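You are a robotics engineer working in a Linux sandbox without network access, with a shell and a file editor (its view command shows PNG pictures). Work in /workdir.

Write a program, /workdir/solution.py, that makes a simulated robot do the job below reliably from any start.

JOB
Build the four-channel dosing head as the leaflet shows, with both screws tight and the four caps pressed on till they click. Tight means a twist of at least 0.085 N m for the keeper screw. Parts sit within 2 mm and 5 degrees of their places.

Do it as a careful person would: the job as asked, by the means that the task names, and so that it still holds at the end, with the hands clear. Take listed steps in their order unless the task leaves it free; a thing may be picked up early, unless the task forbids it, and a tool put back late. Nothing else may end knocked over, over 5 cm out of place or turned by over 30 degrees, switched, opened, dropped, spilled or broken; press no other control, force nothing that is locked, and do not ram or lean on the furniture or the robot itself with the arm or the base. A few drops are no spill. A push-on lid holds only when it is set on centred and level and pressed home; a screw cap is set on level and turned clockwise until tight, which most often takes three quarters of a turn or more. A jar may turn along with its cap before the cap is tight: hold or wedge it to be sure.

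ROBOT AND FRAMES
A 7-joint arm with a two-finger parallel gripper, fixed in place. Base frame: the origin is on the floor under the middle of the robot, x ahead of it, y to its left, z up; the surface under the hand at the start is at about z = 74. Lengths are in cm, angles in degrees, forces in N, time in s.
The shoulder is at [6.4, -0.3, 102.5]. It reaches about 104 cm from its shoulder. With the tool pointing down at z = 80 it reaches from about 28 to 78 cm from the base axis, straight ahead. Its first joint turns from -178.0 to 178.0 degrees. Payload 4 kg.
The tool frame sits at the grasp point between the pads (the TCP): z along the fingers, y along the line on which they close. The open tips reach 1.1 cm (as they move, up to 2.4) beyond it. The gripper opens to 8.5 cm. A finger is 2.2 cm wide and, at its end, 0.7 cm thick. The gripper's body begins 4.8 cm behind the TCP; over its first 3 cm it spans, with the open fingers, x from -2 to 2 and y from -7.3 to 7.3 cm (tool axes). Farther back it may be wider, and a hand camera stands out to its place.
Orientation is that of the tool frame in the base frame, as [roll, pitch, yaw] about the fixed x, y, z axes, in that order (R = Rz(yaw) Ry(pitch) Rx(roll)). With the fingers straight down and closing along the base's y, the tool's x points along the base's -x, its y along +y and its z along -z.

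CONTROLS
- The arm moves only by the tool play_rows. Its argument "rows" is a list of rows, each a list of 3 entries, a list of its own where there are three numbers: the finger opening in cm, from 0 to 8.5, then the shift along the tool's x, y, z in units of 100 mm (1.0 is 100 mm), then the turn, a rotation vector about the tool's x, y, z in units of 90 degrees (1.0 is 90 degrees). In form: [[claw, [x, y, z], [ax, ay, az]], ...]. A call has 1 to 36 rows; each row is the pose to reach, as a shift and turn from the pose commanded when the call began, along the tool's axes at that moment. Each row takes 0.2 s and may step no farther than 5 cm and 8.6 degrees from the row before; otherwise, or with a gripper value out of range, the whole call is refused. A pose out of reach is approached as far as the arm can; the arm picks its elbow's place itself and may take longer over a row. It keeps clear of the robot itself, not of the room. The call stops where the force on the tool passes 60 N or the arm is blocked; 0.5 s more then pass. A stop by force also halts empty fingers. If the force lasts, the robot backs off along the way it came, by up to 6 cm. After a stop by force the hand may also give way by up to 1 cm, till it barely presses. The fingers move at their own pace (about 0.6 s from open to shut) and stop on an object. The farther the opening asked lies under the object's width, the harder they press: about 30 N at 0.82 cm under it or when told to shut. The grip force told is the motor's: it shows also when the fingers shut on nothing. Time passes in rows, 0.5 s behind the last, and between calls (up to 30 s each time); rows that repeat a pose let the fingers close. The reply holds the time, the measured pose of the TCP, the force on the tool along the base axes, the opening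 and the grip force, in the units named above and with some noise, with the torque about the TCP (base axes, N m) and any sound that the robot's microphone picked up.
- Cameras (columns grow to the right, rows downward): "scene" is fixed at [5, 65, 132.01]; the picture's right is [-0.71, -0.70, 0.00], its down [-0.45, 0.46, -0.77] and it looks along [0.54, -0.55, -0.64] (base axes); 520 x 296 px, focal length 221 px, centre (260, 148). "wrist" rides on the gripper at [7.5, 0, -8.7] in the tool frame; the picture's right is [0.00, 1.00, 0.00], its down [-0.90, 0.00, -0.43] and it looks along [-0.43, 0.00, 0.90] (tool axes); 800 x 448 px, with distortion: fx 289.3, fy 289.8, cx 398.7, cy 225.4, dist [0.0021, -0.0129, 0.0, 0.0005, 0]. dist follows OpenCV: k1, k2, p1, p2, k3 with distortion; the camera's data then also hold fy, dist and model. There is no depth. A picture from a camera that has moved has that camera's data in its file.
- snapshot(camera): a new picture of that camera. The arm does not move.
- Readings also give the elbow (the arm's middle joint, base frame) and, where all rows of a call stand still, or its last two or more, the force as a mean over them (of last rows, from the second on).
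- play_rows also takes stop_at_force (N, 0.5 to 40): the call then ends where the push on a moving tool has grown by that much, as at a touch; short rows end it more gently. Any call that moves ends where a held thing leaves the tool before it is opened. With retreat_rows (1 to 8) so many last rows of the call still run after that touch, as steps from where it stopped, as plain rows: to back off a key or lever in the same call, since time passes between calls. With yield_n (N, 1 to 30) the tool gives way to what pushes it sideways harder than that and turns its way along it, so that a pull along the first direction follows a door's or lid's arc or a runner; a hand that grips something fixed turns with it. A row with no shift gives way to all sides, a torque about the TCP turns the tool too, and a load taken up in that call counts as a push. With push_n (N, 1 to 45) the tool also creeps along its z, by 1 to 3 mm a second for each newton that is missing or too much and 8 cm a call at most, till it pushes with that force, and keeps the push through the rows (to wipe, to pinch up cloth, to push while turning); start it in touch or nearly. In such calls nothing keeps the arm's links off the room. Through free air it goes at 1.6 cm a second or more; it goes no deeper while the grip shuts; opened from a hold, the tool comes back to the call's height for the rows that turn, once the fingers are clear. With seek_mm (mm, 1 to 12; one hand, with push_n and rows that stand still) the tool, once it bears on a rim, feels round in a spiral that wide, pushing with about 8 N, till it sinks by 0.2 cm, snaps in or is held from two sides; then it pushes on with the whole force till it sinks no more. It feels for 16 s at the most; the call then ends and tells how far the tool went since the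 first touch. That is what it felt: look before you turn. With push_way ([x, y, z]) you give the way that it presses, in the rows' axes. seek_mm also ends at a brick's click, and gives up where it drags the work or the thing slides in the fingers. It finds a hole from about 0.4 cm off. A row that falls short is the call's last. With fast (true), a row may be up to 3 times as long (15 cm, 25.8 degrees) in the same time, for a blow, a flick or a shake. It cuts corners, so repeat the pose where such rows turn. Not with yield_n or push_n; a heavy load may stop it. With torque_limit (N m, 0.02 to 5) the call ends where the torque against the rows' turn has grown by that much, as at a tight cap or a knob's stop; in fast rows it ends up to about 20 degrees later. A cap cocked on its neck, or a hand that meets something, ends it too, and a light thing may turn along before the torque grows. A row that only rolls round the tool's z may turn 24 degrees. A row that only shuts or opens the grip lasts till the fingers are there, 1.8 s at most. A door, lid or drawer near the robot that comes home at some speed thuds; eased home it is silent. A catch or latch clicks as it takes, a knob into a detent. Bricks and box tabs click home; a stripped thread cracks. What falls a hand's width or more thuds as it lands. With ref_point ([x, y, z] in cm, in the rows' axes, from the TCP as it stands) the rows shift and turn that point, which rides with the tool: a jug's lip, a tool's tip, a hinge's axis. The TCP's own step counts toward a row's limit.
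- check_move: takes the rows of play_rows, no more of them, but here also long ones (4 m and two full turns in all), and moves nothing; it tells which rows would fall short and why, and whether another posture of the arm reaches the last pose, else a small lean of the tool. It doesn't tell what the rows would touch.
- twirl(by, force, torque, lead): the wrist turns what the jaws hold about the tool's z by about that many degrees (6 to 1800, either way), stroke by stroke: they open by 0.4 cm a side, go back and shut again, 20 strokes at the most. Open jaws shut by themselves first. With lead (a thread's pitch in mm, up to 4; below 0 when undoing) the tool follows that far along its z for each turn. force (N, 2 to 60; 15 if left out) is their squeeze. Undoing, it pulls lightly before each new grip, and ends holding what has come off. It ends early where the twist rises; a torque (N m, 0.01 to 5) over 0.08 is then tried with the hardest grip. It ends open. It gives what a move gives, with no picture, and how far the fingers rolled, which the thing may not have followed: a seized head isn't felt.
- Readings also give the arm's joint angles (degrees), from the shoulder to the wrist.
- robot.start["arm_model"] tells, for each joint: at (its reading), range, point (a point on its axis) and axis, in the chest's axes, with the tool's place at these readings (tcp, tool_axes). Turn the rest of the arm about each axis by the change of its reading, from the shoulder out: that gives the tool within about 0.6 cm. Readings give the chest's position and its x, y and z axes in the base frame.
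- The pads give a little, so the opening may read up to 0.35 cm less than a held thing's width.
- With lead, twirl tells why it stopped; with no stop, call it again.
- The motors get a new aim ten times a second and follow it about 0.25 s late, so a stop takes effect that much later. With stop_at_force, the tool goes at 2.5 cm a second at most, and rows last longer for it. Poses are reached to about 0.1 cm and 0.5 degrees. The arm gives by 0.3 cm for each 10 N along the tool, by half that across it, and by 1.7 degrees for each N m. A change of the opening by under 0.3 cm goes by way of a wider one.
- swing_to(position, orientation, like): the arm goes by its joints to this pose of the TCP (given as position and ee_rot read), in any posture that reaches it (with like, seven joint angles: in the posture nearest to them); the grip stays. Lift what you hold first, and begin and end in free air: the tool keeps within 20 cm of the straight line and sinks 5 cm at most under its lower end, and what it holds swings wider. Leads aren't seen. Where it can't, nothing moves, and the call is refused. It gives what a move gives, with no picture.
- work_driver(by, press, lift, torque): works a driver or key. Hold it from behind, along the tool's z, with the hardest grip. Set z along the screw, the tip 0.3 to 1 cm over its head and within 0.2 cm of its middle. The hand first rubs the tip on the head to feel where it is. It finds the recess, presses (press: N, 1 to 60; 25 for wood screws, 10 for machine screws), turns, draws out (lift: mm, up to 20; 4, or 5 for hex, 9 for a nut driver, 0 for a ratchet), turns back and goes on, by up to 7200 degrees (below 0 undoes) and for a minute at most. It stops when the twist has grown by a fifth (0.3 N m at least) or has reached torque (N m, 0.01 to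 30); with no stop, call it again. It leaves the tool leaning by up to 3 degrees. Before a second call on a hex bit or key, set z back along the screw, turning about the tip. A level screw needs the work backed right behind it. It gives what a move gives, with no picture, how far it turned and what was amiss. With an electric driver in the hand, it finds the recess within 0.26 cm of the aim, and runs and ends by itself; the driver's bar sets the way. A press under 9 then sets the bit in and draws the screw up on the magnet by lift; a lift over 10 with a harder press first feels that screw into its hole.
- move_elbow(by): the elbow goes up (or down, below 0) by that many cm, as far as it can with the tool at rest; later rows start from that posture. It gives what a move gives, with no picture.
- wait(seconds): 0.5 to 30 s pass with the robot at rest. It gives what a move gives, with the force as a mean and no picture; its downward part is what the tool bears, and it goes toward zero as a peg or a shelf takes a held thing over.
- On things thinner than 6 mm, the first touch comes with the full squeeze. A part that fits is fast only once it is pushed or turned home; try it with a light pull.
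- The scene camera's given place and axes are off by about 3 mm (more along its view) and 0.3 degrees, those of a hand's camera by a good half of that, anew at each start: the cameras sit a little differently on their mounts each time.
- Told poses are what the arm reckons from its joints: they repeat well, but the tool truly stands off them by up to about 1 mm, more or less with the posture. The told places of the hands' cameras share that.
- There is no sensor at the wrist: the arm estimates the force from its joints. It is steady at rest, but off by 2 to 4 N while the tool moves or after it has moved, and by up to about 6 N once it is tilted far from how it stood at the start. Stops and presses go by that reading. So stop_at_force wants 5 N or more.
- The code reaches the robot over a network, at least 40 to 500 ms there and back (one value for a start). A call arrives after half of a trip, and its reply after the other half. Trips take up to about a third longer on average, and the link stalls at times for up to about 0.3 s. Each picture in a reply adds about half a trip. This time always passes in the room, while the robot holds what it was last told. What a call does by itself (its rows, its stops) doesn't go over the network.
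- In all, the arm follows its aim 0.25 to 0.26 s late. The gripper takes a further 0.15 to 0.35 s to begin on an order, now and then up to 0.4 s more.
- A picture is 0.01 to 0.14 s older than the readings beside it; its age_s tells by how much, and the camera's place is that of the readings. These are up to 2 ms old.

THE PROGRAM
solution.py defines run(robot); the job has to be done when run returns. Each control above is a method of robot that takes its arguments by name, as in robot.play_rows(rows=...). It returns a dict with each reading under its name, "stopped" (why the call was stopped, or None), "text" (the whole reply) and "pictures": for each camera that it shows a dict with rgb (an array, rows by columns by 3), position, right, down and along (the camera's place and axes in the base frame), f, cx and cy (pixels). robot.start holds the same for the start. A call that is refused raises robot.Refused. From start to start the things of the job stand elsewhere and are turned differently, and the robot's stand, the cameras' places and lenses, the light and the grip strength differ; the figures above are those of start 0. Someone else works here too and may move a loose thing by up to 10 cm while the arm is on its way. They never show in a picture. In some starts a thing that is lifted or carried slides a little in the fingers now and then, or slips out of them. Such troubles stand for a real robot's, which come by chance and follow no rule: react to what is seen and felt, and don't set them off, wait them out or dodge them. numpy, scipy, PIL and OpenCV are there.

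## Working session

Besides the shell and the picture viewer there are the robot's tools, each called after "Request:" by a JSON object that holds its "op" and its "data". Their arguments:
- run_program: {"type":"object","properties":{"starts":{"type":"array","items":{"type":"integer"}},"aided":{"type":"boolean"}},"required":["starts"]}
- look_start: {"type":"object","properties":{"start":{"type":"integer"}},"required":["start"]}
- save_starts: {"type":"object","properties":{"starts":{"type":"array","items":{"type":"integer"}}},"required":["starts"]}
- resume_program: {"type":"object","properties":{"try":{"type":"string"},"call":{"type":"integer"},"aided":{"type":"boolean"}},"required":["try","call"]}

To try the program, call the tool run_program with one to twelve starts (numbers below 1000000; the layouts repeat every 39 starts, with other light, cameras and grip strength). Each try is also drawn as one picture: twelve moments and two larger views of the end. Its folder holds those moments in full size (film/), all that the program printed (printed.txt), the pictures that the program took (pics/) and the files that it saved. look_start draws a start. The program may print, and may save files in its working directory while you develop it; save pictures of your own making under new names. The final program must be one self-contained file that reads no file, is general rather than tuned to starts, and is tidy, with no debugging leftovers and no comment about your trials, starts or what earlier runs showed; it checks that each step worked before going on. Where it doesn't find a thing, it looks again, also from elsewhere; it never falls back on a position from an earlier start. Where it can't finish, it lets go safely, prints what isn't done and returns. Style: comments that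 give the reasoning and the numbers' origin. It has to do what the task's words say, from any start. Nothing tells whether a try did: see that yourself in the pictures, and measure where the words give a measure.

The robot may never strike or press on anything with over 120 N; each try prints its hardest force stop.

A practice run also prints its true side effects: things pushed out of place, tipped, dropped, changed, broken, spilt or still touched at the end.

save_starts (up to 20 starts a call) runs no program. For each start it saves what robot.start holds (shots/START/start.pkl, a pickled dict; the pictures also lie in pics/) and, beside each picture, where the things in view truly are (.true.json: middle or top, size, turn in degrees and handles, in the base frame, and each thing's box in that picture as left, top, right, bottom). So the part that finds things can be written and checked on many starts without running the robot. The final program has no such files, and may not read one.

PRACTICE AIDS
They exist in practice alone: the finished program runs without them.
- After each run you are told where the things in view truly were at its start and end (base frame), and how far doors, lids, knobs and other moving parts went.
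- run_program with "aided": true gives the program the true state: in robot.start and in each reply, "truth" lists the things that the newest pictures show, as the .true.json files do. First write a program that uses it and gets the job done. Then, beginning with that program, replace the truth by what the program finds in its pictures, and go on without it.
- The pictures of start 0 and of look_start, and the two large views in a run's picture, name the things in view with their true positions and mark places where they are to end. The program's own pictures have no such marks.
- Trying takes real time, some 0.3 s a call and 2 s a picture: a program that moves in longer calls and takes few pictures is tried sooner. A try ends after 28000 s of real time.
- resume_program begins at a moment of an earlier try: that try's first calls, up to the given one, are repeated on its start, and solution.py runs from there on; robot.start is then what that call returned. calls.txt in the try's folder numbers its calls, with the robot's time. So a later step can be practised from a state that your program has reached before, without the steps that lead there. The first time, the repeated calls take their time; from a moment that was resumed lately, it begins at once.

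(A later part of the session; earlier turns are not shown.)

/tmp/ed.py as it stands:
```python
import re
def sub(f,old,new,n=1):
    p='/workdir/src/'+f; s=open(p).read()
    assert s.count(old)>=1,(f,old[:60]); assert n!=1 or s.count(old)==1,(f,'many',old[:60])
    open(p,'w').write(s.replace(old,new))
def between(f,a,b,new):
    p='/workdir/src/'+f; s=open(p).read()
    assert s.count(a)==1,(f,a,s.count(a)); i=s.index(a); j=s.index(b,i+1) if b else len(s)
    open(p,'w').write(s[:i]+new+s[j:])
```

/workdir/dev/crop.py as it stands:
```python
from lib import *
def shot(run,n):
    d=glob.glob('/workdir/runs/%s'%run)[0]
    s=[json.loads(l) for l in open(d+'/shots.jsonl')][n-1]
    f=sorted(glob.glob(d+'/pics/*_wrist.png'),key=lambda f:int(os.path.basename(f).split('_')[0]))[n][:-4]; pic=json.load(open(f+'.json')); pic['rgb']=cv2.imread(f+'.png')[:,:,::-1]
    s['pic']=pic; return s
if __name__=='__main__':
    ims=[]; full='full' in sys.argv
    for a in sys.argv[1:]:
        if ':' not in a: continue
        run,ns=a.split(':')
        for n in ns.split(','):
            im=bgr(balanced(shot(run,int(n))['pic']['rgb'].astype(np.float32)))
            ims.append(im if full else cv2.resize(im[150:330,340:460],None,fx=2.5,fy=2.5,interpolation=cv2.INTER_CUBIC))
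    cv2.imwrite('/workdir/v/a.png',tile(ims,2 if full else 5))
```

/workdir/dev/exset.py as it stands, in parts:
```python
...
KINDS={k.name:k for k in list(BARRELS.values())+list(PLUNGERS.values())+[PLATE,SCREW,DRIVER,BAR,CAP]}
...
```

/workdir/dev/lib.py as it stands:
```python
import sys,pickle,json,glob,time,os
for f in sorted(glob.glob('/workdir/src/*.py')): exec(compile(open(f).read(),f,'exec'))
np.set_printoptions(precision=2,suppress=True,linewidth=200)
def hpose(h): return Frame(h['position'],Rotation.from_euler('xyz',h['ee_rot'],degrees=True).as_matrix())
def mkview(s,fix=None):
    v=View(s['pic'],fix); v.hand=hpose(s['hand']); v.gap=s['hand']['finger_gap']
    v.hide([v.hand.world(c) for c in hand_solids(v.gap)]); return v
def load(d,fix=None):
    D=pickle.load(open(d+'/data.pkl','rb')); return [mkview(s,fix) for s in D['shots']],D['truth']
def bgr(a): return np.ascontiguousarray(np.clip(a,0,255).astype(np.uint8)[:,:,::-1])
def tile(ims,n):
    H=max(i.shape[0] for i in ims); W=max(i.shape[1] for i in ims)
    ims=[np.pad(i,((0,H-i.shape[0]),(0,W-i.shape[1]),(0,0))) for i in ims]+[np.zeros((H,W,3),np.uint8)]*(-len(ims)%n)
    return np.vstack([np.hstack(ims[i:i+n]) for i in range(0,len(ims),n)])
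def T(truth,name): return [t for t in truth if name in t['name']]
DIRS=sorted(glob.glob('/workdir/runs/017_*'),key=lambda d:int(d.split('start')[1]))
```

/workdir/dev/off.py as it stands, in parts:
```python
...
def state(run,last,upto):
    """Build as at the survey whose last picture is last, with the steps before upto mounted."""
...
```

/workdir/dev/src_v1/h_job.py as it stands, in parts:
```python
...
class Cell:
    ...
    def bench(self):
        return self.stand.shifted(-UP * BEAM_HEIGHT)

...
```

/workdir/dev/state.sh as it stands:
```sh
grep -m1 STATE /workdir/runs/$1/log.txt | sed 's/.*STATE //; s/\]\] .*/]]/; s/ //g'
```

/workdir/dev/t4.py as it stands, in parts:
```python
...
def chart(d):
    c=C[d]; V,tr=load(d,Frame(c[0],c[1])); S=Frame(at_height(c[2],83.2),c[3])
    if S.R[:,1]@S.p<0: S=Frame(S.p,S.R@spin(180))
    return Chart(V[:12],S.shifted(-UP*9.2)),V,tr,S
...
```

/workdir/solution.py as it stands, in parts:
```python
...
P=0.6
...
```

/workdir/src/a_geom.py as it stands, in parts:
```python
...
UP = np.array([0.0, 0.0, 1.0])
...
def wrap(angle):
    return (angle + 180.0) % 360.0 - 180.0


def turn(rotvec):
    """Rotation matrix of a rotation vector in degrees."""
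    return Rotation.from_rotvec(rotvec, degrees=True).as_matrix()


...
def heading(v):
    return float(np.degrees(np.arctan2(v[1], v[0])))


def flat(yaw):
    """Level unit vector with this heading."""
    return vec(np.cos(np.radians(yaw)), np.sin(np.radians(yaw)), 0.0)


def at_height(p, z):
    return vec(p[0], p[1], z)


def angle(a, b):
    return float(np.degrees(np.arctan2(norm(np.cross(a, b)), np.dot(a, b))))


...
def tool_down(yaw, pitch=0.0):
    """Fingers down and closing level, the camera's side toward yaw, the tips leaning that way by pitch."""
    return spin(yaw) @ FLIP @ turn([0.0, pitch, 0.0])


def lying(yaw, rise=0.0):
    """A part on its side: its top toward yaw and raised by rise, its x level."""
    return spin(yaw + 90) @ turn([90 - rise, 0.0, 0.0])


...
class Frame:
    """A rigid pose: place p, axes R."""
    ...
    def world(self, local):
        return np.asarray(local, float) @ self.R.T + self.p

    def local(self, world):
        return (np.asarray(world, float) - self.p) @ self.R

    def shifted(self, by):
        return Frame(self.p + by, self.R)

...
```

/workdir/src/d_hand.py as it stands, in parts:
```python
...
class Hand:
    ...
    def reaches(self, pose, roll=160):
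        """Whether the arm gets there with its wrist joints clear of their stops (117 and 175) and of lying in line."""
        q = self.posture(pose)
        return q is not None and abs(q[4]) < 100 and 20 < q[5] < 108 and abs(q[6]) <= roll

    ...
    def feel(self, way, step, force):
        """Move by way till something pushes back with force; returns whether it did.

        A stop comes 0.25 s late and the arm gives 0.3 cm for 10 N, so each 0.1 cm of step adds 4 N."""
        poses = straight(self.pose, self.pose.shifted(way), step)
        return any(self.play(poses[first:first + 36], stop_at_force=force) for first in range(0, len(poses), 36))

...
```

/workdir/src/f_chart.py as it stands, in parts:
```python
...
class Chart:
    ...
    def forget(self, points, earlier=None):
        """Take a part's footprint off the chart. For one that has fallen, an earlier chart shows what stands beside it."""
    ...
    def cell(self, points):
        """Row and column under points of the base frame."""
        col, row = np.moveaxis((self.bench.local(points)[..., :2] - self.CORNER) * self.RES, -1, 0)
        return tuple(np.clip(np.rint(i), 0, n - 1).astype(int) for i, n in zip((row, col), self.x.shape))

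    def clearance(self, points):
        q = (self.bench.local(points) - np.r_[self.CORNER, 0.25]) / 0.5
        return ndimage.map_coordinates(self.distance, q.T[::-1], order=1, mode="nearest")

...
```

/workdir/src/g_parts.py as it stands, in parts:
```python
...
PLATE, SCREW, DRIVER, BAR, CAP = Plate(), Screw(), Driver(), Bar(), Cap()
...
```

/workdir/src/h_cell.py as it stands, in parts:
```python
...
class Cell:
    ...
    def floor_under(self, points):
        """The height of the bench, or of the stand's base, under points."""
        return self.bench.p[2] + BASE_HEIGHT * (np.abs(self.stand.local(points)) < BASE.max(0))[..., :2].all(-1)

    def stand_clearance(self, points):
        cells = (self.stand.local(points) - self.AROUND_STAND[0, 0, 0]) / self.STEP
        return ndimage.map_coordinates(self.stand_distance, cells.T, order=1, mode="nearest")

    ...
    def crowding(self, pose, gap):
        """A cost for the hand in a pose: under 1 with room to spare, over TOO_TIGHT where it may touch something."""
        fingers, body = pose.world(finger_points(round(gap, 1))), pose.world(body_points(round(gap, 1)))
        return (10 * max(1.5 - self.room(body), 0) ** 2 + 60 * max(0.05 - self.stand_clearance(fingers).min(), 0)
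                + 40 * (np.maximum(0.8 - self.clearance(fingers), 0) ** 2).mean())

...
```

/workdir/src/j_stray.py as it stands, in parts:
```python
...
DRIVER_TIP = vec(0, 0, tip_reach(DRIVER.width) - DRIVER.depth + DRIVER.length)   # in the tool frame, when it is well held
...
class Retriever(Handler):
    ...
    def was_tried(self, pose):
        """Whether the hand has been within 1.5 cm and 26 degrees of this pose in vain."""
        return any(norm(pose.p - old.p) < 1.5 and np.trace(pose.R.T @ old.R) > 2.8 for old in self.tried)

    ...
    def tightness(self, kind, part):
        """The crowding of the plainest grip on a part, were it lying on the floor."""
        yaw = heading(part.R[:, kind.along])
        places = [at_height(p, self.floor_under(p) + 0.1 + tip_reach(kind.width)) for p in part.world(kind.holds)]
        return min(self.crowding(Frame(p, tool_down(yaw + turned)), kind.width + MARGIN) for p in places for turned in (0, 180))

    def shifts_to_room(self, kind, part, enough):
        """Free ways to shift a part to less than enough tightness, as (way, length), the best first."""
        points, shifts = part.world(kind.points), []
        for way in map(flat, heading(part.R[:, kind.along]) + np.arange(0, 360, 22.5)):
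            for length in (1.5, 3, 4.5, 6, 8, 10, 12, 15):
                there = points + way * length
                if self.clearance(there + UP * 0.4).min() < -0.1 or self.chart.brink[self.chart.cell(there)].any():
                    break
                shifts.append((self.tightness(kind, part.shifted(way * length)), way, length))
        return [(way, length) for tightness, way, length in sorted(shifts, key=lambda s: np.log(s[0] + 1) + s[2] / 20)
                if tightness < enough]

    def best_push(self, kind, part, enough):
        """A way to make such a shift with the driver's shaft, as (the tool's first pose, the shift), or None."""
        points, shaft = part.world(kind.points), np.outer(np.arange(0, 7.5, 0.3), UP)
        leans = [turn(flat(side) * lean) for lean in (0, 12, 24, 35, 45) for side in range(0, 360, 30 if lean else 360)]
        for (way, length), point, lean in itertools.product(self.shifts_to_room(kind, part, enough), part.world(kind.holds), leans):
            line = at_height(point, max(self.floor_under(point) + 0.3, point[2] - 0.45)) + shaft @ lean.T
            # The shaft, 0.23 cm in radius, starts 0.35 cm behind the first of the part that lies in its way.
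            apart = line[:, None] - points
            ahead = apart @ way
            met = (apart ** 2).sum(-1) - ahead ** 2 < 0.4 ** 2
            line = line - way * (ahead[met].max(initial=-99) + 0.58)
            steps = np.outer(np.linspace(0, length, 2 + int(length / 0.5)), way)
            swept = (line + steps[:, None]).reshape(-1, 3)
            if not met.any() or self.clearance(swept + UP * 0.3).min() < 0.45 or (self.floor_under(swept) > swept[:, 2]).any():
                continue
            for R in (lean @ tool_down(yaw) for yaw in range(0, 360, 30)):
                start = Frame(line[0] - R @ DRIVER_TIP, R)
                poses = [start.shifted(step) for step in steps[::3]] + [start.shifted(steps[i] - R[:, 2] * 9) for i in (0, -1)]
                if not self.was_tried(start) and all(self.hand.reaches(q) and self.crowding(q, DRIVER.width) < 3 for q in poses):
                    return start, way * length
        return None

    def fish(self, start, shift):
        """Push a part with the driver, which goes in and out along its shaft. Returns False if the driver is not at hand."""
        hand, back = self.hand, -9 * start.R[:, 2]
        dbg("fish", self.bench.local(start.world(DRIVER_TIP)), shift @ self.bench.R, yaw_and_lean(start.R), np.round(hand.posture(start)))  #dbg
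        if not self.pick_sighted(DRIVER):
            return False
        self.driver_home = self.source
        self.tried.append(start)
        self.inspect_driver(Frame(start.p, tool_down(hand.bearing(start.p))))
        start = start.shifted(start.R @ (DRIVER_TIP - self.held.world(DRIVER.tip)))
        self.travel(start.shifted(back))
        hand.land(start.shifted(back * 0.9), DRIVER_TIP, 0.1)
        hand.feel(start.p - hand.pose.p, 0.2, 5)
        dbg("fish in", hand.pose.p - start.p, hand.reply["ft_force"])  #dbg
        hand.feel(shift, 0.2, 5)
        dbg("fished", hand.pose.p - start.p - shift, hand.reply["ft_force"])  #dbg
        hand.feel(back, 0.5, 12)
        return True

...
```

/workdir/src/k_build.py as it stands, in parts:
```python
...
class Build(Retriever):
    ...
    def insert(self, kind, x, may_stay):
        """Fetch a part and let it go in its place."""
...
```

```bash
cd /workdir; for s in 2 9 20 27; do echo "### $s"; grep -E 'DROP|fish|TROUBLE|GAVE|snatch [0-9]|== ' runs/026_start$s/log.txt | sed 's/array//g; s/np.float64//g' | awk '/== /{h=$0;next} /TROUBLE the part slipped/&&d{d=0;next} /DROP/{d=1} {if(h){print substr(h,1,60);h=""}; print substr($0,6,175)}' | head -42; done
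```

```text
### 2
  89 c31  p13  == mount blue barrel -4.5
c45  p15  DROP blue barrel [ 5.57 -2.98  1.9 ]
c71  p26  fish [11.27 -7.06  0.52] [-1.95 -2.28  0.  ] (0.0, ([0., 0., 0.])) [-16.  29.   0. 108.   0.  43.  16.]
c85  p29  fish in [-0.07  0.07 -0.04] [0.1, 0.5, -0.6]
c86  p29  fished [-0.02  0.02 -0.01] [-0.5, -0.2, -0.4]
c87  p29  TROUBLE the blue barrel first had to be pushed out of a tight place [43.86 -9.4  94.78] [0.8, 17.3, 19.1, 106.1, -6.5, 57.3, 20.9]
c122 p42  snatch 1.43 (-99.63006196228817, ([0., 0., 0.])) 2.85 [-0.  -0.  -0.7] [-0. -0.  3.] [-14.  37.   0. 119.   0.  25. -86.]
c142 p47  snatch 0.0 (72.6000116903245, ([ 51.79, -16.23,   0.  ])) 1.44 [-0.   -0.   -0.85] [-0.73 -2.32  1.75] [-65.  70.   0.  65. -33.  91. 152.]
 530 c160 p49  == mount yellow barrel -1.5
c173 p51  DROP yellow barrel [2.75 3.07 1.9 ]
c197 p62  snatch 2.21 (98.4103739311723, ([41.51,  6.14,  0.  ])) 1.44 [-0.   -0.   -0.85] [ 0.29 -1.98  2.23] [-26.  69.   0.  54. -34.  84. 136.]
c199 p62  TROUBLE something is in the way of the fingers [62.3  -9.91 79.73] [-33.1, 67.8, -17.6, 53.0, -16.8, 82.2, 126.7]
c223 p73  fish [5.62 6.65 0.5 ] [1.77 2.42 0.  ] (0.0, ([0., 0., 0.])) [-6. 42.  0. 81.  0. 57.  6.]
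c237 p76  fish in [-0.01  0.    0.  ] [-1.3, -0.3, -0.5]
c238 p76  fished [-0.01 -0.03  0.03] [-0.4, 1.0, -1.2]
c239 p76  TROUBLE the yellow barrel first had to be pushed out of a tight place [62.7 -7.5 94.6] [-5.2, 40.0, 5.1, 67.0, -3.5, 73.1, 10.0]
c273 p89  snatch 0.0 (-65.3244627286408, ([0., 0., 0.])) 1.8 [-0.  -0.  -0.7] [-0. -0.  3.] [ -7.  53.   0.  77.   0.  50. -59.]
c292 p94  snatch 0.4 (93.76508086114417, ([50.3 ,  3.31,  0.  ])) 1.44 [-0.   -0.   -0.85] [0. 0. 3.] [-27.  81.   0.  31. -42.  96. 127.]
1355 c427 p128 == mount blue plunger -4.5
c440 p130 DROP blue plunger [5.3  2.86 1.9 ]
c464 p141 snatch 0.0 (-18.162165669094698, ([0., 0., 0.])) 1.5 [-0.  -0.  -0.6] [-0. -0.  3.] [  0.  59.   0.  64.   0.  58. -18.]
c484 p146 snatch 0.0 (100.34520169457274, ([52.92,  9.66,  0.  ])) 1.5 [-0.   -0.   -1.15] [0. 0. 3.] [-22.  84.   0.  28. -44. 100. 127.]
1612 c503 p148 == mount yellow plunger -1.5
c516 p150 DROP yellow plunger [-5.35 -3.22  1.9 ]
c541 p161 snatch 2.1 (119.29825284477175, ([-15.7 ,  -8.81,   0.  ])) 2.58 [0.  0.  1.3] [-0.45  0.81  2.85] [ 27.  40.   0. 109.  32.  35.  65.]
c561 p166 snatch 0.0 (-60.850925592715996, ([-46.61, -25.99,   0.  ])) 1.5 [-0.   -0.   -1.15] [-1.17  2.1   1.79] [  61.   61.    0.   91.   46.   71. -155.]
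1896 c586 p168 == mount yellow plunger 1.5
c599 p170 DROP yellow plunger [ 0.24 -2.85  1.9 ]
c624 p181 snatch 0.65 (-146.5488686657824, ([0., 0., 0.])) 1.81 [-0.  -0.  -0.6] [-0. -0.  3.] [  -2.   37.    0.  117.    0.   26. -144.]
c643 p186 snatch 9.16 (33.57220977548273, ([ 38.2 , -57.56,   0.  ])) 1.5 [-0.   -0.   -1.15] [0. 0. 3.] [ -76.   71.    0.  132.  -81.   63. -155.]
### 9
  73 c31  p13  == mount blue barrel -4.5
c44  p15  DROP blue barrel [ 0.37 -3.32  1.9 ]
c69  p26  snatch 1.55 (-163.17729686739668, ([0., 0., 0.])) 1.8 [-0. -0. -3.] [-0. -0.  6.] [ 47.  46.   0.  92.   0.  42. 150.]
c79  p27  TROUBLE the part slipped out of the fingers [51.42 21.81 77.91] [15.0, 52.6, -6.9, 78.9, -6.7, 61.6, 141.0]
c105 p38  fish [12.97 -5.72  0.37] [ 0.01 -3.    0.  ] (0.0, ([0., 0., 0.])) [ 31.  43.   0.  79.   0.  58. -31.]
c119 p41  fish in [-0.04  0.05  0.03] [0.7, -1.6, 2.3]
c120 p41  fished [ 0.   -0.01  0.03] [1.6, 1.2, 0.0]
c121 p41  TROUBLE the blue barrel first had to be pushed out of a tight place [51.25 26.04 94.5 ] [42.7, 34.1, 21.5, 79.9, -12.4, 68.3, -19.7]
c156 p54  snatch 1.06 (137.50957519055748, ([8.11, 8.85, 0.  ])) 2.12 [-0.  -0.  -0.7] [ 0.46 -0.42  2.93] [ 25.  49.   0.  87. -15.  49. 123.]
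c176 p59  snatch 0.0 (-47.26825894624961, ([-39.66, -36.64,   0.  ])) 1.44 [-0.   -0.   -0.85] [-1.65  1.78  1.76] [  60.   60.    0.   96.   60.   64. -155.]
 552 c193 p61  == mount yellow barrel -1.5
c206 p63  DROP yellow barrel [ 4.78 -2.79  1.9 ]
c231 p74  snatch 3.46 (117.21117867831038, ([37.2 , 19.13,  0.  ])) 1.44 [-0.   -0.   -0.85] [ 0.91 -1.78  2.24] [ 10.  56.   0.  89. -48.  60. 141.]
 810 c278 p80  == mount blue barrel 4.5
c291 p82  DROP blue barrel [ 2.17 -3.42  1.9 ]
c316 p93  snatch 1.11 (116.51961404521228, ([41.14, 20.53,  0.  ])) 1.44 [-0.   -0.   -0.85] [ 0.96 -1.93  2.08] [ 11.  57.   0.  93. -53.  60. 146.]
1049 c372 p107 == mount screw -6.9
c382 p109 TROUBLE the part slipped out of the fingers [39.89 48.83 96.27] [61.6, 43.0, 14.4, 58.8, -10.1, 79.4, -0.1]
c406 p120 snatch 2.3 (-149.50032950152047, ([0., 0., 0.])) 1.43 [-0.  -0.  -1.3] [-0. -0.  6.] [ 53.  45.   0.  96.   0.  38. 158.]
c426 p125 snatch 0.0 (12.969621356428217, ([ 10.53, -45.73,   0.  ])) 1.0 [-0.  -0.  -0.7] [-2.14 -0.49  2.05] [  84.   54.    0.  104.   88.   44. -150.]
1326 c482 p142 == mount blue plunger -4.5
c495 p144 DROP blue plunger [-1.59 -3.07  1.9 ]
c520 p155 snatch 3.82 (-19.436637988618852, ([0., 0., 0.])) 3.01 [0.  0.  1.3] [-0. -0.  6.] [ 40.  46.   0.  95.   0.  39. -59.]
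c524 p155 TROUBLE the fingers do not get down beside the blue plunger [44.46 31.94 77.8 ] [54.3, 45.9, 23.4, 95.3, -23.7, 43.9, -39.4]
c550 p166 snatch 3.8 (170.27556270104623, ([0., 0., 0.])) 3.35 [0.  0.  1.3] [-0. -0.  6.] [ 40.  46.   0.  95.   0.  39. 130.]
c571 p171 snatch 0.0 (130.67838285011848, ([41.07, 35.3 ,  0.  ])) 1.5 [-0.   -0.   -1.15] [ 1.58 -1.84  1.76] [  4.  67.   0.  73. -41.  82. 149.]
1715 c611 p177 == mount yellow plunger 1.5
c624 p179 DROP yellow plunger [3.54 3.43 1.9 ]
c650 p190 snatch 0.0 (84.56714385393651, ([0., 0., 0.])) 1.5 [-0.  -0.  -0.6] [-0. -0.  3.] [40. 71.  0. 34.  0. 75. 44.]
c669 p195 snatch 2.62 (-31.98508030839305, ([-27.97, -44.79,   0.  ])) 1.5 [-0.   -0.   -1.15] [0. 0. 3.] [  65.   78.    0.   43.   54.   77. -119.]
### 20
  77 c32  p13  == mount blue barrel -4.5
c45  p15  DROP blue barrel [3.83 3.48 1.9 ]
c70  p26  snatch 0.06 (114.20605868204044, ([0., 0., 0.])) 1.8 [-0.  -0.  -0.7] [-0. -0.  6.] [19. 51.  0. 82.  0. 47. 95.]
c89  p31  snatch 0.8 (117.25110710929715, ([41.23, 21.24,  0.  ])) 1.44 [-0.   -0.   -0.85] [ 0.99 -1.93  2.07] [  6.  74.   0.  46. -43.  84. 126.]
 405 c138 p33  == mount yellow barrel -1.5
c151 p35  DROP yellow barrel [ 0.4  -3.28  1.9 ]
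c175 p46  snatch 5.41 (-160.08306868583026, ([ -7.34, -15.23,   0.  ])) 2.86 [-0.  -0.  -0.7] [-0.79  0.38  2.87] [ 38.  35.   0. 122.  46.  21. 119.]
c195 p51  snatch 0.0 (3.5139297375531076, ([0., 0., 0.])) 1.8 [-0.  -0.  -0.7] [-0. -0.  3.] [  9.  39.   0. 112.   0.  29.  -5.]
c214 p56  snatch 0.82 (121.14212933575553, ([39.98, 24.15,  0.  ])) 1.44 [-0.   -0.   -0.85] [ 1.13 -1.87  2.06] [-17.  61.   0.  81. -29.  78. 155.]
 814 c259 p58  == mount yellow barrel 1.5
c272 p60  DROP yellow barrel [0.85 3.51 1.9 ]
c297 p71  snatch 1.51 (131.58589797765717, ([8.98, 7.96, 0.  ])) 2.12 [-0.  -0.  -0.7] [ 0.83 -0.93  5.87] [ 15.  54.   0.  75. -13.  57. 124.]
c303 p71  TROUBLE the fingers missed the yellow barrel [58.38 19.8  77.98] [6.4, 54.7, -16.2, 74.4, 2.6, 57.0, 113.4]
c327 p82  snatch 1.46 (117.64459154137688, ([10.63,  5.57,  0.  ])) 1.8 [-0. -0. -3.] [ 0.58 -1.11  5.87] [ 17.  53.   0.  78. -15.  52. 110.]
c348 p87  snatch 0.63 (117.17066656668973, ([45.17, 23.18,  0.  ])) 1.44 [-0.   -0.   -0.85] [ 1.06 -2.07  1.9 ] [  7.  77.   0.  42. -47.  86. 125.]
1230 c395 p89  == mount blue barrel 4.5
c408 p91  DROP blue barrel [ 2.63 -2.33  1.9 ]
c432 p102 snatch 4.06 (-74.49088713891732, ([-11.56,  -3.21,   0.  ])) 1.24 [-0.  -0.  -5.2] [-0.33  1.2   5.87] [  40.   39.    0.  114.   20.   33. -132.]
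c454 p107 snatch 0.83 (124.60397332738724, ([38.4 , 26.49,  0.  ])) 1.44 [-0.   -0.   -0.85] [ 1.24 -1.8   2.06] [-17.  62.   0.  78. -28.  81. 156.]
1842 c606 p150 == mount yellow plunger -1.5
c616 p152 TROUBLE the part slipped out of the fingers [56.35 18.74 89.17] [27.6, 44.8, 6.3, 69.4, 3.2, 74.7, 58.3]
c641 p163 snatch 11.57 (51.42038738746588, ([ 31.27, -24.94,   0.  ])) 2.36 [-0.  -0.  -5.8] [-2.41 -3.01  4.6 ] [ 10.  54.   0.  94. -91.  25. 125.]
c647 p163 TROUBLE the fingers missed the yellow plunger [68.46 23.93 76.85] [-9.5, 59.5, -31.6, 93.2, -40.4, 4.7, 90.1]
c672 p174 snatch 8.92 (-148.3726947938269, ([ 12.59, -20.44,   0.  ])) 4.55 [-0.  -0.  -5.8] [-2.08 -1.28  5.48] [  19.   53.    0.   84.  -15.   20. -154.]
c679 p174 TROUBLE the fingers missed the yellow plunger [69.01 24.24 76.77] [41.0, 59.0, 42.2, 84.7, -72.5, 40.6, -115.2]
c704 p185 snatch 2.03 (69.3585852313673, ([ 37.43, -14.1 ,   0.  ])) 1.82 [-0.  -0.  -0.6] [-0.68 -1.8   2.3 ] [ 11.  59.   0.  80. -66.  37. 112.]
c723 p190 snatch 1.2 (-71.11802055923313, ([-40.6 , -13.89,   0.  ])) 1.5 [-0.   -0.   -1.15] [0. 0. 3.] [  45.   80.    0.   30.   38.   92. -122.]
2270 c740 p192 == mount yellow plunger 1.5
c777 p205 DROP yellow plunger [0.29 3.49 1.9 ]
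c802 p216 snatch 1.48 (63.42704811391592, ([-16.1 ,   8.05,   0.  ])) 1.5 [0.  0.  1.3] [0.41 0.83 2.85] [34. 67.  0. 46.  9. 82. 27.]
c812 p217 TROUBLE the part slipped out of the fingers [61.98 31.29 77.29] [31.7, 60.1, 3.9, 59.0, -1.7, 60.8, 94.2]
c837 p228 snatch 0.0 (-59.26931941490777, ([-47.69, -28.35,   0.  ])) 1.5 [-0.   -0.   -1.15] [-1.26  2.12  1.7 ] [  50.   80.    0.   40.   51.   87. -125.]
2635 c865 p230 == mount blue plunger 4.5
c878 p232 DROP blue plunger [-1.61  2.35  1.9 ]
c902 p243 snatch 0.0 (41.73932102107475, ([0., 0., 0.])) 1.5 [-0.  -0.  -0.6] [-0. -0.  3.] [23. 60.  0. 61.  0. 59. 19.]
c921 p248 snatch 0.0 (-57.94445204118849, ([-46.08, -28.86,   0.  ])) 1.5 [-0.   -0.   -1.15] [-1.29  2.07  1.75] [  50.   77.    0.   45.   51.   84. -127.]
### 27
  78 c31  p13  == mount blue barrel -4.5
c44  p15  DROP blue barrel [0.19 3.03 1.9 ]
c69  p26  snatch 0.0 (-0.47318616588224655, ([0., 0., 0.])) 1.8 [-0.  -0.  -0.7] [-0. -0.  3.] [ 38.  56.   0.  70.   0.  54. -39.]
c87  p31  snatch 2.27 (158.48857545915382, ([15.42, 39.13,  0.  ])) 1.44 [-0.   -0.   -0.85] [ 1.87 -0.74  2.23] [ 35.  53.   0.  99. -40.  61. 154.]
c96  p32  TROUBLE the part slipped out of the fingers [26.21 35.14 94.42] [8.7, 41.8, -43.0, 94.1, -12.4, 69.5, 116.9]
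c121 p43  snatch 0.0 (174.5865227042704, ([0., 0., 0.])) 1.8 [-0.  -0.  -0.7] [-0. -0.  3.] [ 57.  39.   0. 112.   0.  29. 118.]
c140 p48  snatch 0.8 (152.45103737045994, ([21.31, 40.84,  0.  ])) 1.44 [-0.   -0.   -0.85] [0. 0. 3.] [ 32.  54.   0. 101. -45.  61. 156.]
 459 c158 p50  == mount yellow barrel -1.5
c171 p52  DROP yellow barrel [-0.07 -3.59  1.9 ]
c197 p63  snatch 7.24 (-21.848205828232963, ([ -4.47, -11.14,   0.  ])) 2.37 [-0.  -0.  -0.7] [-1.16  0.46  5.87] [  54.   37.    0.  119.   30.   23. -103.]
c199 p63  TROUBLE something is in the way of the fingers [34.45 28.39 78.65] [73.0, 36.9, 26.8, 118.9, -9.5, 24.4, -65.0]
c224 p74  snatch 7.77 (117.84376854633139, ([22.11, 11.68,  0.  ])) 2.28 [-0.  -0.  -0.7] [ 1.18 -2.24  5.44] [ 24.  41.   0. 118. -50.  33. 139.]
c226 p74  TROUBLE something is in the way of the fingers [35.47 27.25 78.69] [12.1, 39.9, -16.2, 117.1, -31.1, 29.3, 120.8]
c251 p85  snatch 7.83 (167.31008890305878, ([ -5.27, -23.41,   0.  ])) 3.25 [-0.  -0.  -0.7] [-2.38  0.54  5.48] [ 62.  39.   0. 125.  69.  25.  39.]
c254 p85  TROUBLE something is in the way of the fingers [34.1  28.5  78.59] [60.3, 36.1, -3.7, 124.5, 63.9, 28.5, 44.6]
c283 p98  snatch 7.95 (-62.338263771089785, ([21.26, 11.14,  0.  ])) 2.28 [-0.  -0.  -0.7] [ 1.13 -2.16  5.48] [ 25.  41.   0. 118. -49.  32. -43.]
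c285 p98  TROUBLE something is in the way of the fingers [35.51 27.24 78.75] [34.1, 38.3, 13.8, 118.2, -55.1, 40.9, -37.6]
c317 p112 snatch 9.59 (-72.73487327769521, ([17.19,  5.34,  0.  ])) 3.16 [-0. -0. -3.] [ 0.55 -1.77  5.71] [ 27.  39.   0. 120. -46.  25. -57.]
c319 p112 TROUBLE something is in the way of the fingers [36.98 25.6  78.62] [32.2, 35.8, 8.9, 119.8, -48.1, 31.6, -54.5]
c351 p126 snatch 9.61 (166.82219391711115, ([ -4.1 , -17.53,   0.  ])) 3.08 [-0. -0. -3.] [-1.81  0.42  5.71] [ 54.  37.   0. 124.  56.  20.  59.]
c354 p126 TROUBLE something is in the way of the fingers [35.7  26.84 78.61] [55.2, 34.3, 0.9, 123.6, 47.2, 21.9, 67.9]
c386 p140 snatch 10.26 (-22.646474555658298, ([ -9.63, -23.07,   0.  ])) 2.67 [-0. -0. -3.] [-3.51  1.46  8.16] [  60.   40.    0.  122.   61.   29. -141.]
c388 p140 TROUBLE something is in the way of the fingers [35.72 27.05 78.72] [81.8, 39.5, 28.8, 122.5, 21.8, 19.4, -102.3]
c420 p154 snatch 10.13 (116.66678080631968, ([22.34, 11.22,  0.  ])) 2.82 [-0. -0. -3.] [ 1.71 -3.4   8.16] [ 21.  41.   0. 117. -48.  34. 139.]
c422 p154 TROUBLE something is in the way of the fingers [37.27 25.68 78.67] [11.6, 40.0, -12.2, 115.6, -33.9, 32.3, 125.6]
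c422 p154 GAVE UP barrel 2 something is in the way of the fingers
1350 c422 p154 == mount yellow barrel 1.5
c453 p168 snatch 7.82 (116.9450175166821, ([22.29, 11.33,  0.  ])) 2.28 [-0.  -0.  -0.7] [ 1.15 -2.26  5.44] [ 24.  41.   0. 118. -51.  33. 139.]
c455 p168 TROUBLE something is in the way of the fingers [35.5  27.35 78.73] [8.8, 40.7, -20.9, 117.4, -26.2, 27.2, 115.4]
c486 p182 snatch 7.95 (-23.241424052372516, ([ -4.74, -11.03,   0.  ])) 2.37 [-0.  -0.  -0.7] [-1.15  0.49  5.87] [  54.   38.    0.  119.   30.   24. -104.]
c488 p182 TROUBLE something is in the way of the fingers [34.45 28.53 78.65] [65.5, 35.6, 16.4, 118.2, 5.1, 24.7, -80.1]
c518 p195 snatch 8.04 (-63.037684545700245, ([21.39, 10.88,  0.  ])) 2.28 [-0.  -0.  -0.7] [ 1.11 -2.18  5.48] [ 25.  40.   0. 118. -50.  32. -43.]
c520 p195 TROUBLE something is in the way of the fingers [35.54 27.37 78.73] [36.4, 38.6, 16.7, 118.2, -56.8, 42.3, -36.9]
c550 p208 snatch 8.35 (156.59302661457846, ([ -9.53, -22.02,   0.  ])) 2.65 [-0.  -0.  -0.7] [-2.24  0.97  5.48] [ 63.  40.   0. 121.  55.  30.  42.]
c552 p208 TROUBLE something is in the way of the fingers [34.15 28.63 78.71] [58.6, 37.5, -6.7, 120.1, 55.5, 34.6, 42.8]
c582 p221 snatch 9.03 (166.4987807627702, ([ -4.2, -17.5,   0. ])) 3.08 [-0. -0. -3.] [-1.8   0.43  5.71] [ 54.  37.   0. 124.  55.  20.  60.]
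c584 p221 TROUBLE something is in the way of the fingers [35.87 26.92 78.64] [54.4, 34.5, -0.2, 123.1, 48.1, 22.8, 66.9]
c615 p235 snatch 9.86 (-73.7862826644789, ([17.28,  5.03,  0.  ])) 3.16 [-0. -0. -3.] [ 0.52 -1.78  5.71] [ 27.  38.   0. 120. -46.  25. -58.]
c617 p235 TROUBLE something is in the way of the fingers [37.06 25.7  78.63] [34.1, 35.9, 11.3, 120.1, -50.6, 32.3, -53.7]
c642 p246 snatch 10.98 (155.7844704924326, ([ -9.84, -21.89,   0.  ])) 2.15 [-0.  -0.  -5.2] [-3.34  1.5   8.22] [ 56.  40.   0. 122.  61.  27.  42.]
c644 p246 TROUBLE something is in the way of the fingers [37.37 25.7  78.74] [57.5, 36.6, 0.9, 121.5, 53.6, 29.0, 49.9]
c669 p257 snatch 11.41 (175.5965083632936, ([ -2.3 , -29.91,   0.  ])) 4.24 [-0.  -0.  -0.7] [-2.99  0.23  5.2 ] [ 66.  40.   0. 130.  92.  28.  20.]
```

```bash
cd /workdir; grep -E 'examined|ALL|leads' runs/026_start27/log.txt | sed -n '7,14p' | cut -c1-170; grep -E 'DROP|fish|TROUBLE|GAVE|snatch [0-9]|== |examined' runs/026_start27/log.txt | sed 's/array//g' | awk '/keeper plate/{f=1} f' | cut -c6-150 | head -50; cd dev; python crop.py 026_start27:61,62,63,74 full
```

```text
 331 c121 p43  examined 0.89 3 [29.31 34.74 75.02] [ 0.99 -0.09  0.06] [ 0.    0.89  0.02  0.8  -0.06]
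 395 c140 p48  examined 0.83 3 [25.71 35.32 75.05] [ 0.89 -0.46  0.05] [0.   0.83 0.01 0.76 0.  ]
 532 c189 p60  leads [([35.1, 28.0, 75.3], 1.0), ([33.8, 29.2, 89.6], 0.48)] 0
 532 c189 p60       ALL {((34.1, 52.9, 78.2), (74.4, 82.1), -40.0, 0), ((37.3, 26.1, 74.8), (73.7, 75.9), -132.0, 87)}
 567 c197 p63  examined 0.51 3 [34.46 28.58 75.02] [-0.74  0.67  0.04] [ 0.    0.51  0.27  0.38 -0.08]
 619 c217 p71  leads [([35.1, 28.0, 75.3], 1.0), ([33.8, 29.2, 89.7], 0.47)] 0
 619 c217 p71       ALL {((34.1, 52.9, 78.2), (74.4, 82.1), -40.0, 0), ((37.3, 26.1, 74.8), (73.7, 75.9), -132.0, 87)}
 651 c224 p74  examined 0.57 3 [34.48 28.61 75.02] [-0.74  0.67  0.04] [ 0.    0.57  0.    0.49 -0.04]
c786 p294 == mount keeper plate 0
c824 p306 == mount screw -6.9
c837 p308 DROP screw [ 3.1  -3.38  6.74]
c837 p308 TROUBLE the part slipped out of the fingers [41.64 27.49 90.9 ] [74.2, 21.4, 29.6, 118.2, 19.9, 27.3, -25.8]
c861 p319 examined 0.71 3 [45.25 24.18 76.19] [ 0.22 -0.96  0.17] [0.   0.71 0.36 0.64 0.18]
c861 p319 fish [ 2.67 -3.87  1.9 ] [ 7.89 -1.32  0.  ] (0.0, ([0., 0., 0.])) [ 34.  32.   0.  99.   0.  50. -34.]
c875 p322 fish in [0.01 0.02 0.07] [-0.4, 1.1, 0.0]
c876 p322 fished [-3.35  4.66  0.07] [-0.6, -0.7, 1.2]
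c877 p322 TROUBLE the screw first had to be pushed out of a tight place [45.26 24.13 96.21] [48.7, 25.8, 25.6, 91.3, -12.0, 65.6, -20.4]
c912 p335 examined 0.79 3 [46.04 23.24 76.21] [ 0.29 -0.94  0.17] [0.   0.79 0.48 0.72 0.35]
c912 p335 fish [ 3.87 -4.13  1.9 ] [ 7.96 -0.78  0.  ] (29.999999999999996, ([0., 0., 0.])) [33. 32.  0. 99.  0. 50. -3.]
c926 p338 fish in [-0.01  0.04 -0.05] [-2.2, -0.5, 2.1]
c928 p338 fished [-0.05  0.06 -0.04] [-0.5, 0.0, 2.2]
c929 p338 TROUBLE the screw first had to be pushed out of a tight place [49.57 18.64 96.04] [33.7, 26.7, 16.2, 88.6, -8.0, 65.7, 14.2]
c964 p351 examined 0.65 3 [49.13 21.26 76.24] [ 0.88 -0.43  0.17] [0.   0.31 0.65 0.   0.  ]
c964 p351 snatch 1.48 (-106.13721752928672, ([17.29, -5.  ,  0.  ])) 3.63 [-0.  -0.  -0.3] [-0.26 -0.89  2.85] [ 16.  39.   0. 112. -40.  24. -87
c984 p356 examined 0.71 3 [40.46 12.28 74.71] [0.15 0.97 0.17] [0.   0.71 0.2  0.64 0.25]
c984 p356 snatch 0.4 (-98.61319369111449, ([-42.48,   6.43,   0.  ])) 1.0 [-0.  -0.  -0.7] [0.31 2.02 2.2 ] [  42.   55.    0.   94.   28.   69. 
c1003 p361 examined 0.92 3 [40.69 12.22 76.15] [0. 0. 1.] [0.92 0.77 0.39 0.49 0.61]
c1038 p373 == mount blue plunger -4.5
c1058 p377 == mount blue plunger 4.5
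c1071 p379 DROP blue plunger [ 5.38 -3.56  1.9 ]
c1071 p379 TROUBLE the part slipped out of the fingers [40.9  24.73 89.48] [39.8, 20.3, -9.4, 119.1, 38.8, 33.5, -32.1]
c1096 p390 examined 0.83 3 [42.18 27.51 76.56] [-0.82  0.56  0.06] [0.   0.83 0.5  0.7  0.45]
c1096 p390 fish [-2.04 -3.68  2.16] [ 8.25 -5.66  0.  ] (0.0, ([0., 0., 0.])) [ 40.  31.   0.  99.   0.  50. -40.]
c1110 p393 fish in [-0.01 -0.   -0.01] [-0.3, 0.4, 1.3]
c1112 p393 fished [ 0.04 -0.08 -0.04] [1.3, -1.3, 0.4]
c1113 p393 TROUBLE the blue plunger first had to be pushed out of a tight place [42.81 19.64 96.4 ] [27.8, 19.6, -0.3, 98.5, 0.4, 62.2, -28.2]
c1150 p406 examined 0.75 3 [41.34 24.11 74.94] [-0.77  0.64  0.06] [0.   0.75 0.23 0.74 0.51]
c1150 p406 snatch 14.32 (-87.21913142204973, ([ 24.21, -11.19,   0.  ])) 3.37 [-0.  -0.  -5.8] [-1.13 -2.44  5.36] [ 11.  38.   0. 127. -94.  21.
c1152 p406 TROUBLE something is in the way of the fingers [45.3  19.   79.13] [18.1, 35.6, 9.8, 126.8, -87.2, 26.8, -15.4]
c1178 p417 examined 0.74 3 [41.33 24.11 74.92] [-0.77  0.64  0.05] [0.   0.73 0.25 0.74 0.23]
c1178 p417 snatch 18.62 (-87.45501619816737, ([ 24.16, -11.29,   0.  ])) 3.38 [-0.  -0.  -5.8] [-1.14 -2.44  5.36] [ 11.  38.   0. 127. -95.  21.
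c1181 p417 TROUBLE something is in the way of the fingers [45.26 18.91 79.14] [26.5, 36.6, 21.7, 127.5, -89.8, 34.0, -13.9]
c1207 p428 examined 0.82 3 [41.33 24.11 74.89] [-0.77  0.64  0.06] [0.   0.82 0.22 0.8  0.53]
c1207 p428 snatch 18.58 (-87.22323065852666, ([ 24.21, -11.19,   0.  ])) 3.37 [-0.  -0.  -5.8] [-1.13 -2.44  5.36] [ 11.  38.   0. 127. -94.  21.
c1209 p428 TROUBLE something is in the way of the fingers [45.23 19.   79.09] [27.1, 36.6, 22.1, 127.4, -89.3, 34.0, -14.3]
c1235 p439 examined 0.75 3 [41.37 24.1  74.9 ] [-0.77  0.64  0.06] [0.   0.75 0.59 0.73 0.5 ]
c1242 p442 examined 0.14 3 [48.55 26.94 84.59] [ 0.66 -0.7  -0.27] [0.   0.02 0.01 0.14 0.  ]
c1249 p445 examined 0.01 3 [45.16 21.92 90.19] [ 0.72 -0.7  -0.03] [ 0.    0.    0.    0.01 -0.01]
c1256 p448 examined 0.0 3 [42.08 21.39 89.91] [0. 0. 1.] [ 0.    0.    0.   -0.02 -0.04]
c1280 p459 examined 0.6 3 [41.34 24.13 74.92] [-0.76  0.64  0.05] [0.   0.6  0.59 0.48 0.5 ]
c1280 p459 snatch 18.85 (-87.43947261296141, ([ 24.17, -11.29,   0.  ])) 3.38 [-0.  -0.  -5.8] [-1.14 -2.44  5.36] [ 11.  38.   0. 127. -95.  21.
c1282 p459 TROUBLE something is in the way of the fingers [45.31 19.03 79.13] [38.5, 40.4, 38.8, 127.8, -91.2, 45.4, -14.1]
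c1308 p470 examined 0.78 3 [41.36 24.08 74.9 ] [-0.77  0.64  0.06] [0.   0.78 0.59 0.73 0.5 ]
c1315 p473 examined 0.04 3 [47.19 28.37 76.47] [ 0.56 -0.82  0.07] [0.   0.04 0.03 0.   0.  ]
c1322 p476 examined 0.0 3 [42.22 21.27 89.67] [0. 0. 1.] [ 0.    0.    0.   -0.08 -0.02]
c1329 p479 examined 0.0 3 [42.12 21.49 89.72] [0. 0. 1.] [ 0.    0.    0.   -0.05 -0.01]
c1353 p490 examined 0.78 3 [41.35 24.11 74.94] [-0.76  0.64  0.05] [0.   0.78 0.54 0.57 0.58]
c1353 p490 snatch 18.95 (-87.58112816496774, ([ 24.14, -11.35,   0.  ])) 3.38 [-0.  -0.  -5.8] [-1.15 -2.44  5.36] [ 11.  38.   0. 127. -95.  21.
```

View /workdir/v/a.png

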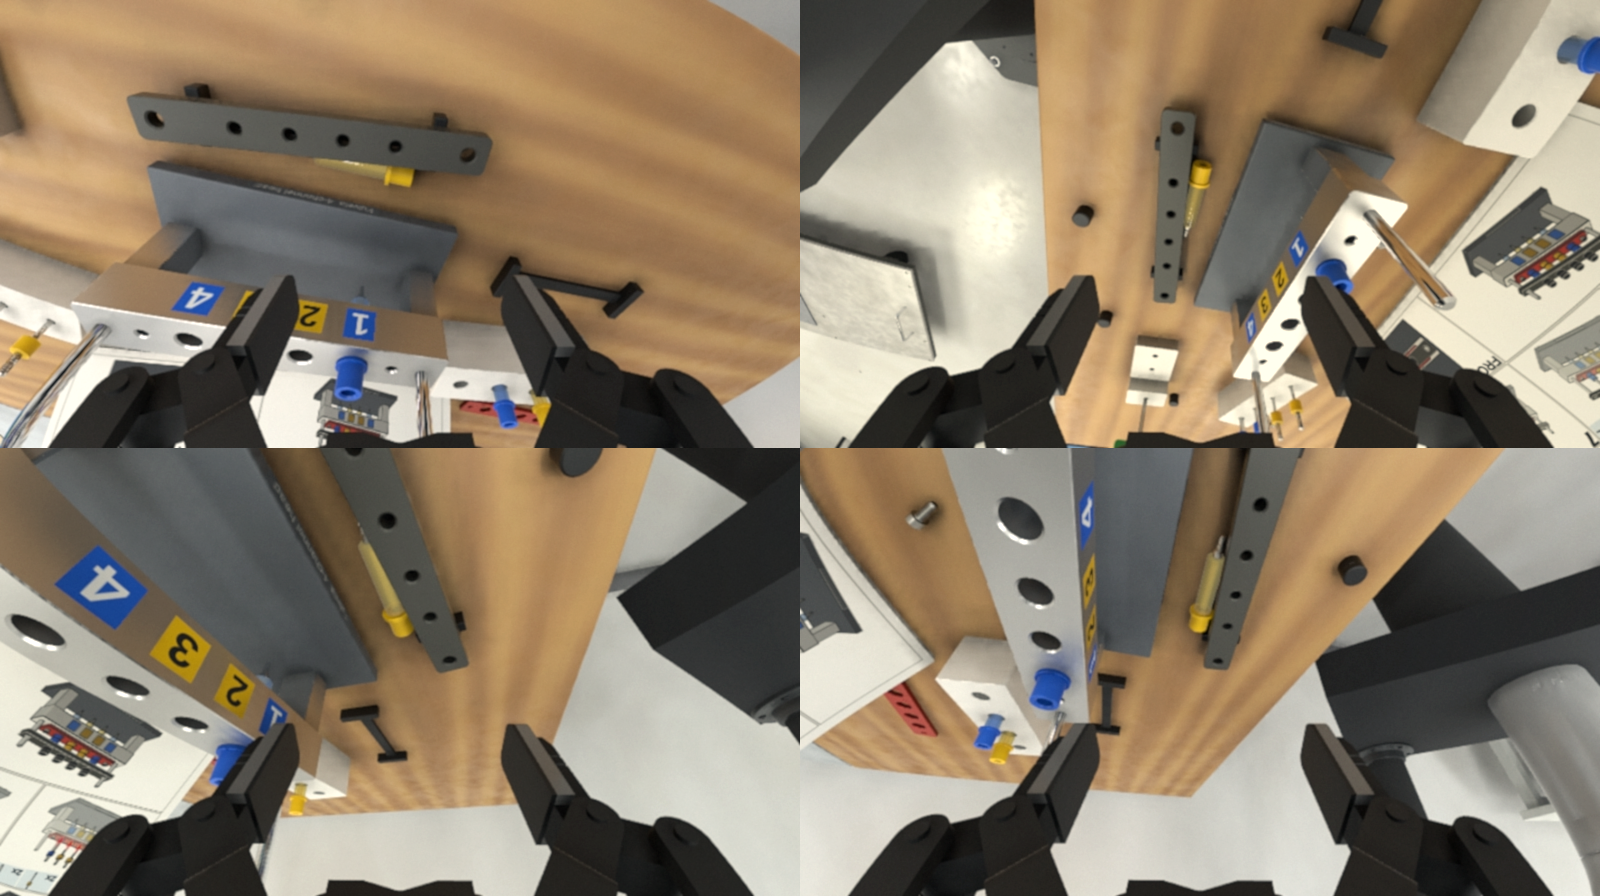

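```bash
cd /workdir; cat > /tmp/e6.py <<'E'
import sys,re; sys.path.insert(0,'/tmp')
from ed import *
j='j_stray.py'
between(j,'    def shifts_to_room(','    def fish(','''    def shifts_to_room(self, kind, part, enough):
        """Free ways to shift a part to less than enough tightness, as (way, length), the best first."""
        points, shifts = part.world(kind.points), []
        # The chart's outlines are some 0.4 cm too wide, so a part may seem to be sunk in what it lies against.
        sunk = np.mean(self.clearance(points + UP * 0.4) < -0.1)
        for way in map(flat, heading(part.R[:, kind.along]) + np.arange(0, 360, 15)):
            for length in (1.5, 3, 4.5, 6, 8, 10, 12, 15):
                there = points + way * length
                if np.mean(self.clearance(there + UP * 0.4) < -0.1) > sunk + 0.03 or self.chart.brink[self.chart.cell(there)].any():
                    break
                shifts.append((self.tightness(kind, part.shifted(way * length)), way, length))
                if self.floor_under(there.mean(0) - way * 1.5) < self.floor_under(points.mean(0)):
                    break   # it has dropped off the stand's base
        return [(way, length) for tightness, way, length in sorted(shifts, key=lambda s: np.log(s[0] + 1) + s[2] / 20)
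                if tightness < enough]

    def best_push(self, kind, part, enough):
        """A way to make such a shift with the driver's shaft, as (the tool's first pose, the shift), or None."""
        points, shaft = part.world(kind.points), np.outer(np.arange(0, 7.5, 0.3), UP)
        leans = [turn(flat(side) * lean) for lean in (0, 12, 24, 35, 45) for side in range(0, 360, 30 if lean else 360)]
        for (way, length), aside, point, lean in itertools.product(
                self.shifts_to_room(kind, part, enough), (0, 0.55, -0.55), part.world(kind.holds), leans):
            tip = at_height(point, max(self.floor_under(point) + 0.3, point[2] - 0.45)) + aside * np.cross(way, UP)
            line = tip + shaft @ lean.T
            # The shaft, 0.23 cm in radius, starts 0.35 cm behind the first of the part that lies in its way.
            apart = line[:8, None] - points
            ahead = apart @ way
            met = (apart ** 2).sum(-1) - ahead ** 2 < 0.33 ** 2
            line = line - way * (ahead[met].max(initial=-99) + 0.58)
            steps = np.outer(np.linspace(0, length, 2 + int(length / 0.5)), way)
            swept = (line + steps[:, None]).reshape(-1, 3)
            if (not met.any() or (self.floor_under(swept) > swept[:, 2]).any() or self.chart.clearance(swept).min() < 0
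                    or self.stand_clearance(swept + UP * 0.3).min() < 0.45):
                continue
            for R in (lean @ tool_down(yaw) for yaw in range(0, 360, 30)):
                start = Frame(line[0] - R @ DRIVER_TIP, R)
                poses = [start.shifted(step) for step in steps[::3]] + [start.shifted(steps[i] - R[:, 2] * 9) for i in (0, -1)]
                if not self.was_tried(start) and all(self.hand.reaches(q) and self.crowding(q, DRIVER.width) < 3 for q in poses):
                    return start, way * length
        return None

''')
sub(j,'hand.feel(shift, 0.2, 5)','hand.feel(shift, 0.2, 6.5)')
E
python /tmp/e6.py; cd dev; cat > t23.py <<'E'
from exset import *
import multiprocessing as mp
cases=[('025_start1',177,'plunger 3','yellow plunger',[38.98,47.66,76.45],[-0.77,0.64,0.07],13),
('025_start37',161,'plunger 2','yellow plunger',[51.2,-7.25,76.53],[0.01,1,0.07],13),
('025_start5',86,'barrel 3','yellow barrel',[47.35,33.47,76.61],[0.18,-0.98,0.05],13),
('025_start38',23,'barrel 1','blue barrel',[27.75,44.33,75.02],[-0.67,0.74,0.05],13),
('026_start27',60,'barrel 2','yellow barrel',[34.46,28.58,75.02],[-0.74,0.67,0.05],13),
('026_start27',387,'plunger 2','blue plunger',[42.18,27.51,76.56],[-0.82,0.56,0.05],13),
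('026_start27',403,'plunger 2','blue plunger',[41.34,24.11,74.94],[-0.77,0.64,0.05],372),
('026_start20',160,'plunger 2','yellow plunger',None,None,13)]
def one(c):
    run,last,upto,kn,p,ax,st=c
    if p is None: return ''
    b=state(run,last,upto); kind=KINDS[kn]; part=Frame(p,lying(heading(ax),kind.rise)); b.chart.forget(part.world(kind.points),state(run,st,upto).chart)
    s='%s %s %s %d now %.0f'%(run,kn,b.bench.local(part.p).round(1),wrap(heading(ax)-b.stand.yaw),b.tightness(kind,part))
    t0=time.time(); r=b.best_push(kind,part,np.inf)
    if r: s+=' push %s %s lean %d then %.1f'%(b.bench.local(r[0].world(DRIVER_TIP)).round(1),(r[1]@b.stand.R).round(1),angle(r[0].R[:,2],-UP),b.tightness(kind,part.shifted(r[1])))
    if last in(60,403):
        im=(np.minimum(b.chart.height/3,1)*200).astype(np.uint8); im=cv2.cvtColor(im,cv2.COLOR_GRAY2BGR); im[b.chart.brink,0]=255; im[b.chart.cell(part.world(kind.points))]=(0,200,255)
        cv2.imwrite('/workdir/v/c%d.png'%last,cv2.resize(im[30:150,120:280][::-1],None,fx=4,fy=4,interpolation=cv2.INTER_NEAREST))
    return s+' %.0fs'%(time.time()-t0)
if __name__=='__main__':
    with mp.Pool(2) as P:
        for s in P.imap(one,cases): print(s)
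    cv2.imwrite('/workdir/v/a.png',np.hstack([cv2.imread('/workdir/v/c%d.png'%n) for n in (60,403)]))
E
OMP_NUM_THREADS=1 python t23.py
```

```text
025_start1 yellow plunger [-1.   2.8  2.4] -174 now 62 push [-3.4  1.7  1.9] [9.4 3.5 0. ] lean 12 then 4.4 0s
025_start37 yellow plunger [-2.8  2.7  2.5] 179 now 78 push [0.2 2.  2. ] [-9.6  2.7  0. ] lean 11 then 0.0 0s
025_start5 yellow barrel [ 4.8 -1.5  2.6] -34 now 75 push [ 5.6 -0.6  2.1] [-9.1 -7.8  0. ] lean 35 then 3.8 2s
025_start38 blue barrel [-6.8 -7.5  1. ] 177 now 68 push [ 1.4 -7.9  0.6] [-15.    0.7   0. ] lean 0 then 0.0 0s
026_start27 yellow barrel [-6.  -8.8  1. ] -177 now 21 push [ 0.8 -8.   0.5] [-8.  -0.4  0. ] lean 0 then 0.0 0s
026_start27 blue plunger [ 0.3 -4.2  2.5] -169 now 60 push [-1.1 -3.9  2.1] [10.  -0.8  0. ] lean 0 then 0.0 0s
026_start27 blue plunger [ 2.1 -7.2  0.9] -174 now 87 push [-0.5 -7.4  0.4] [6.  0.5 0. ] lean 0 then 0.0 0s
```

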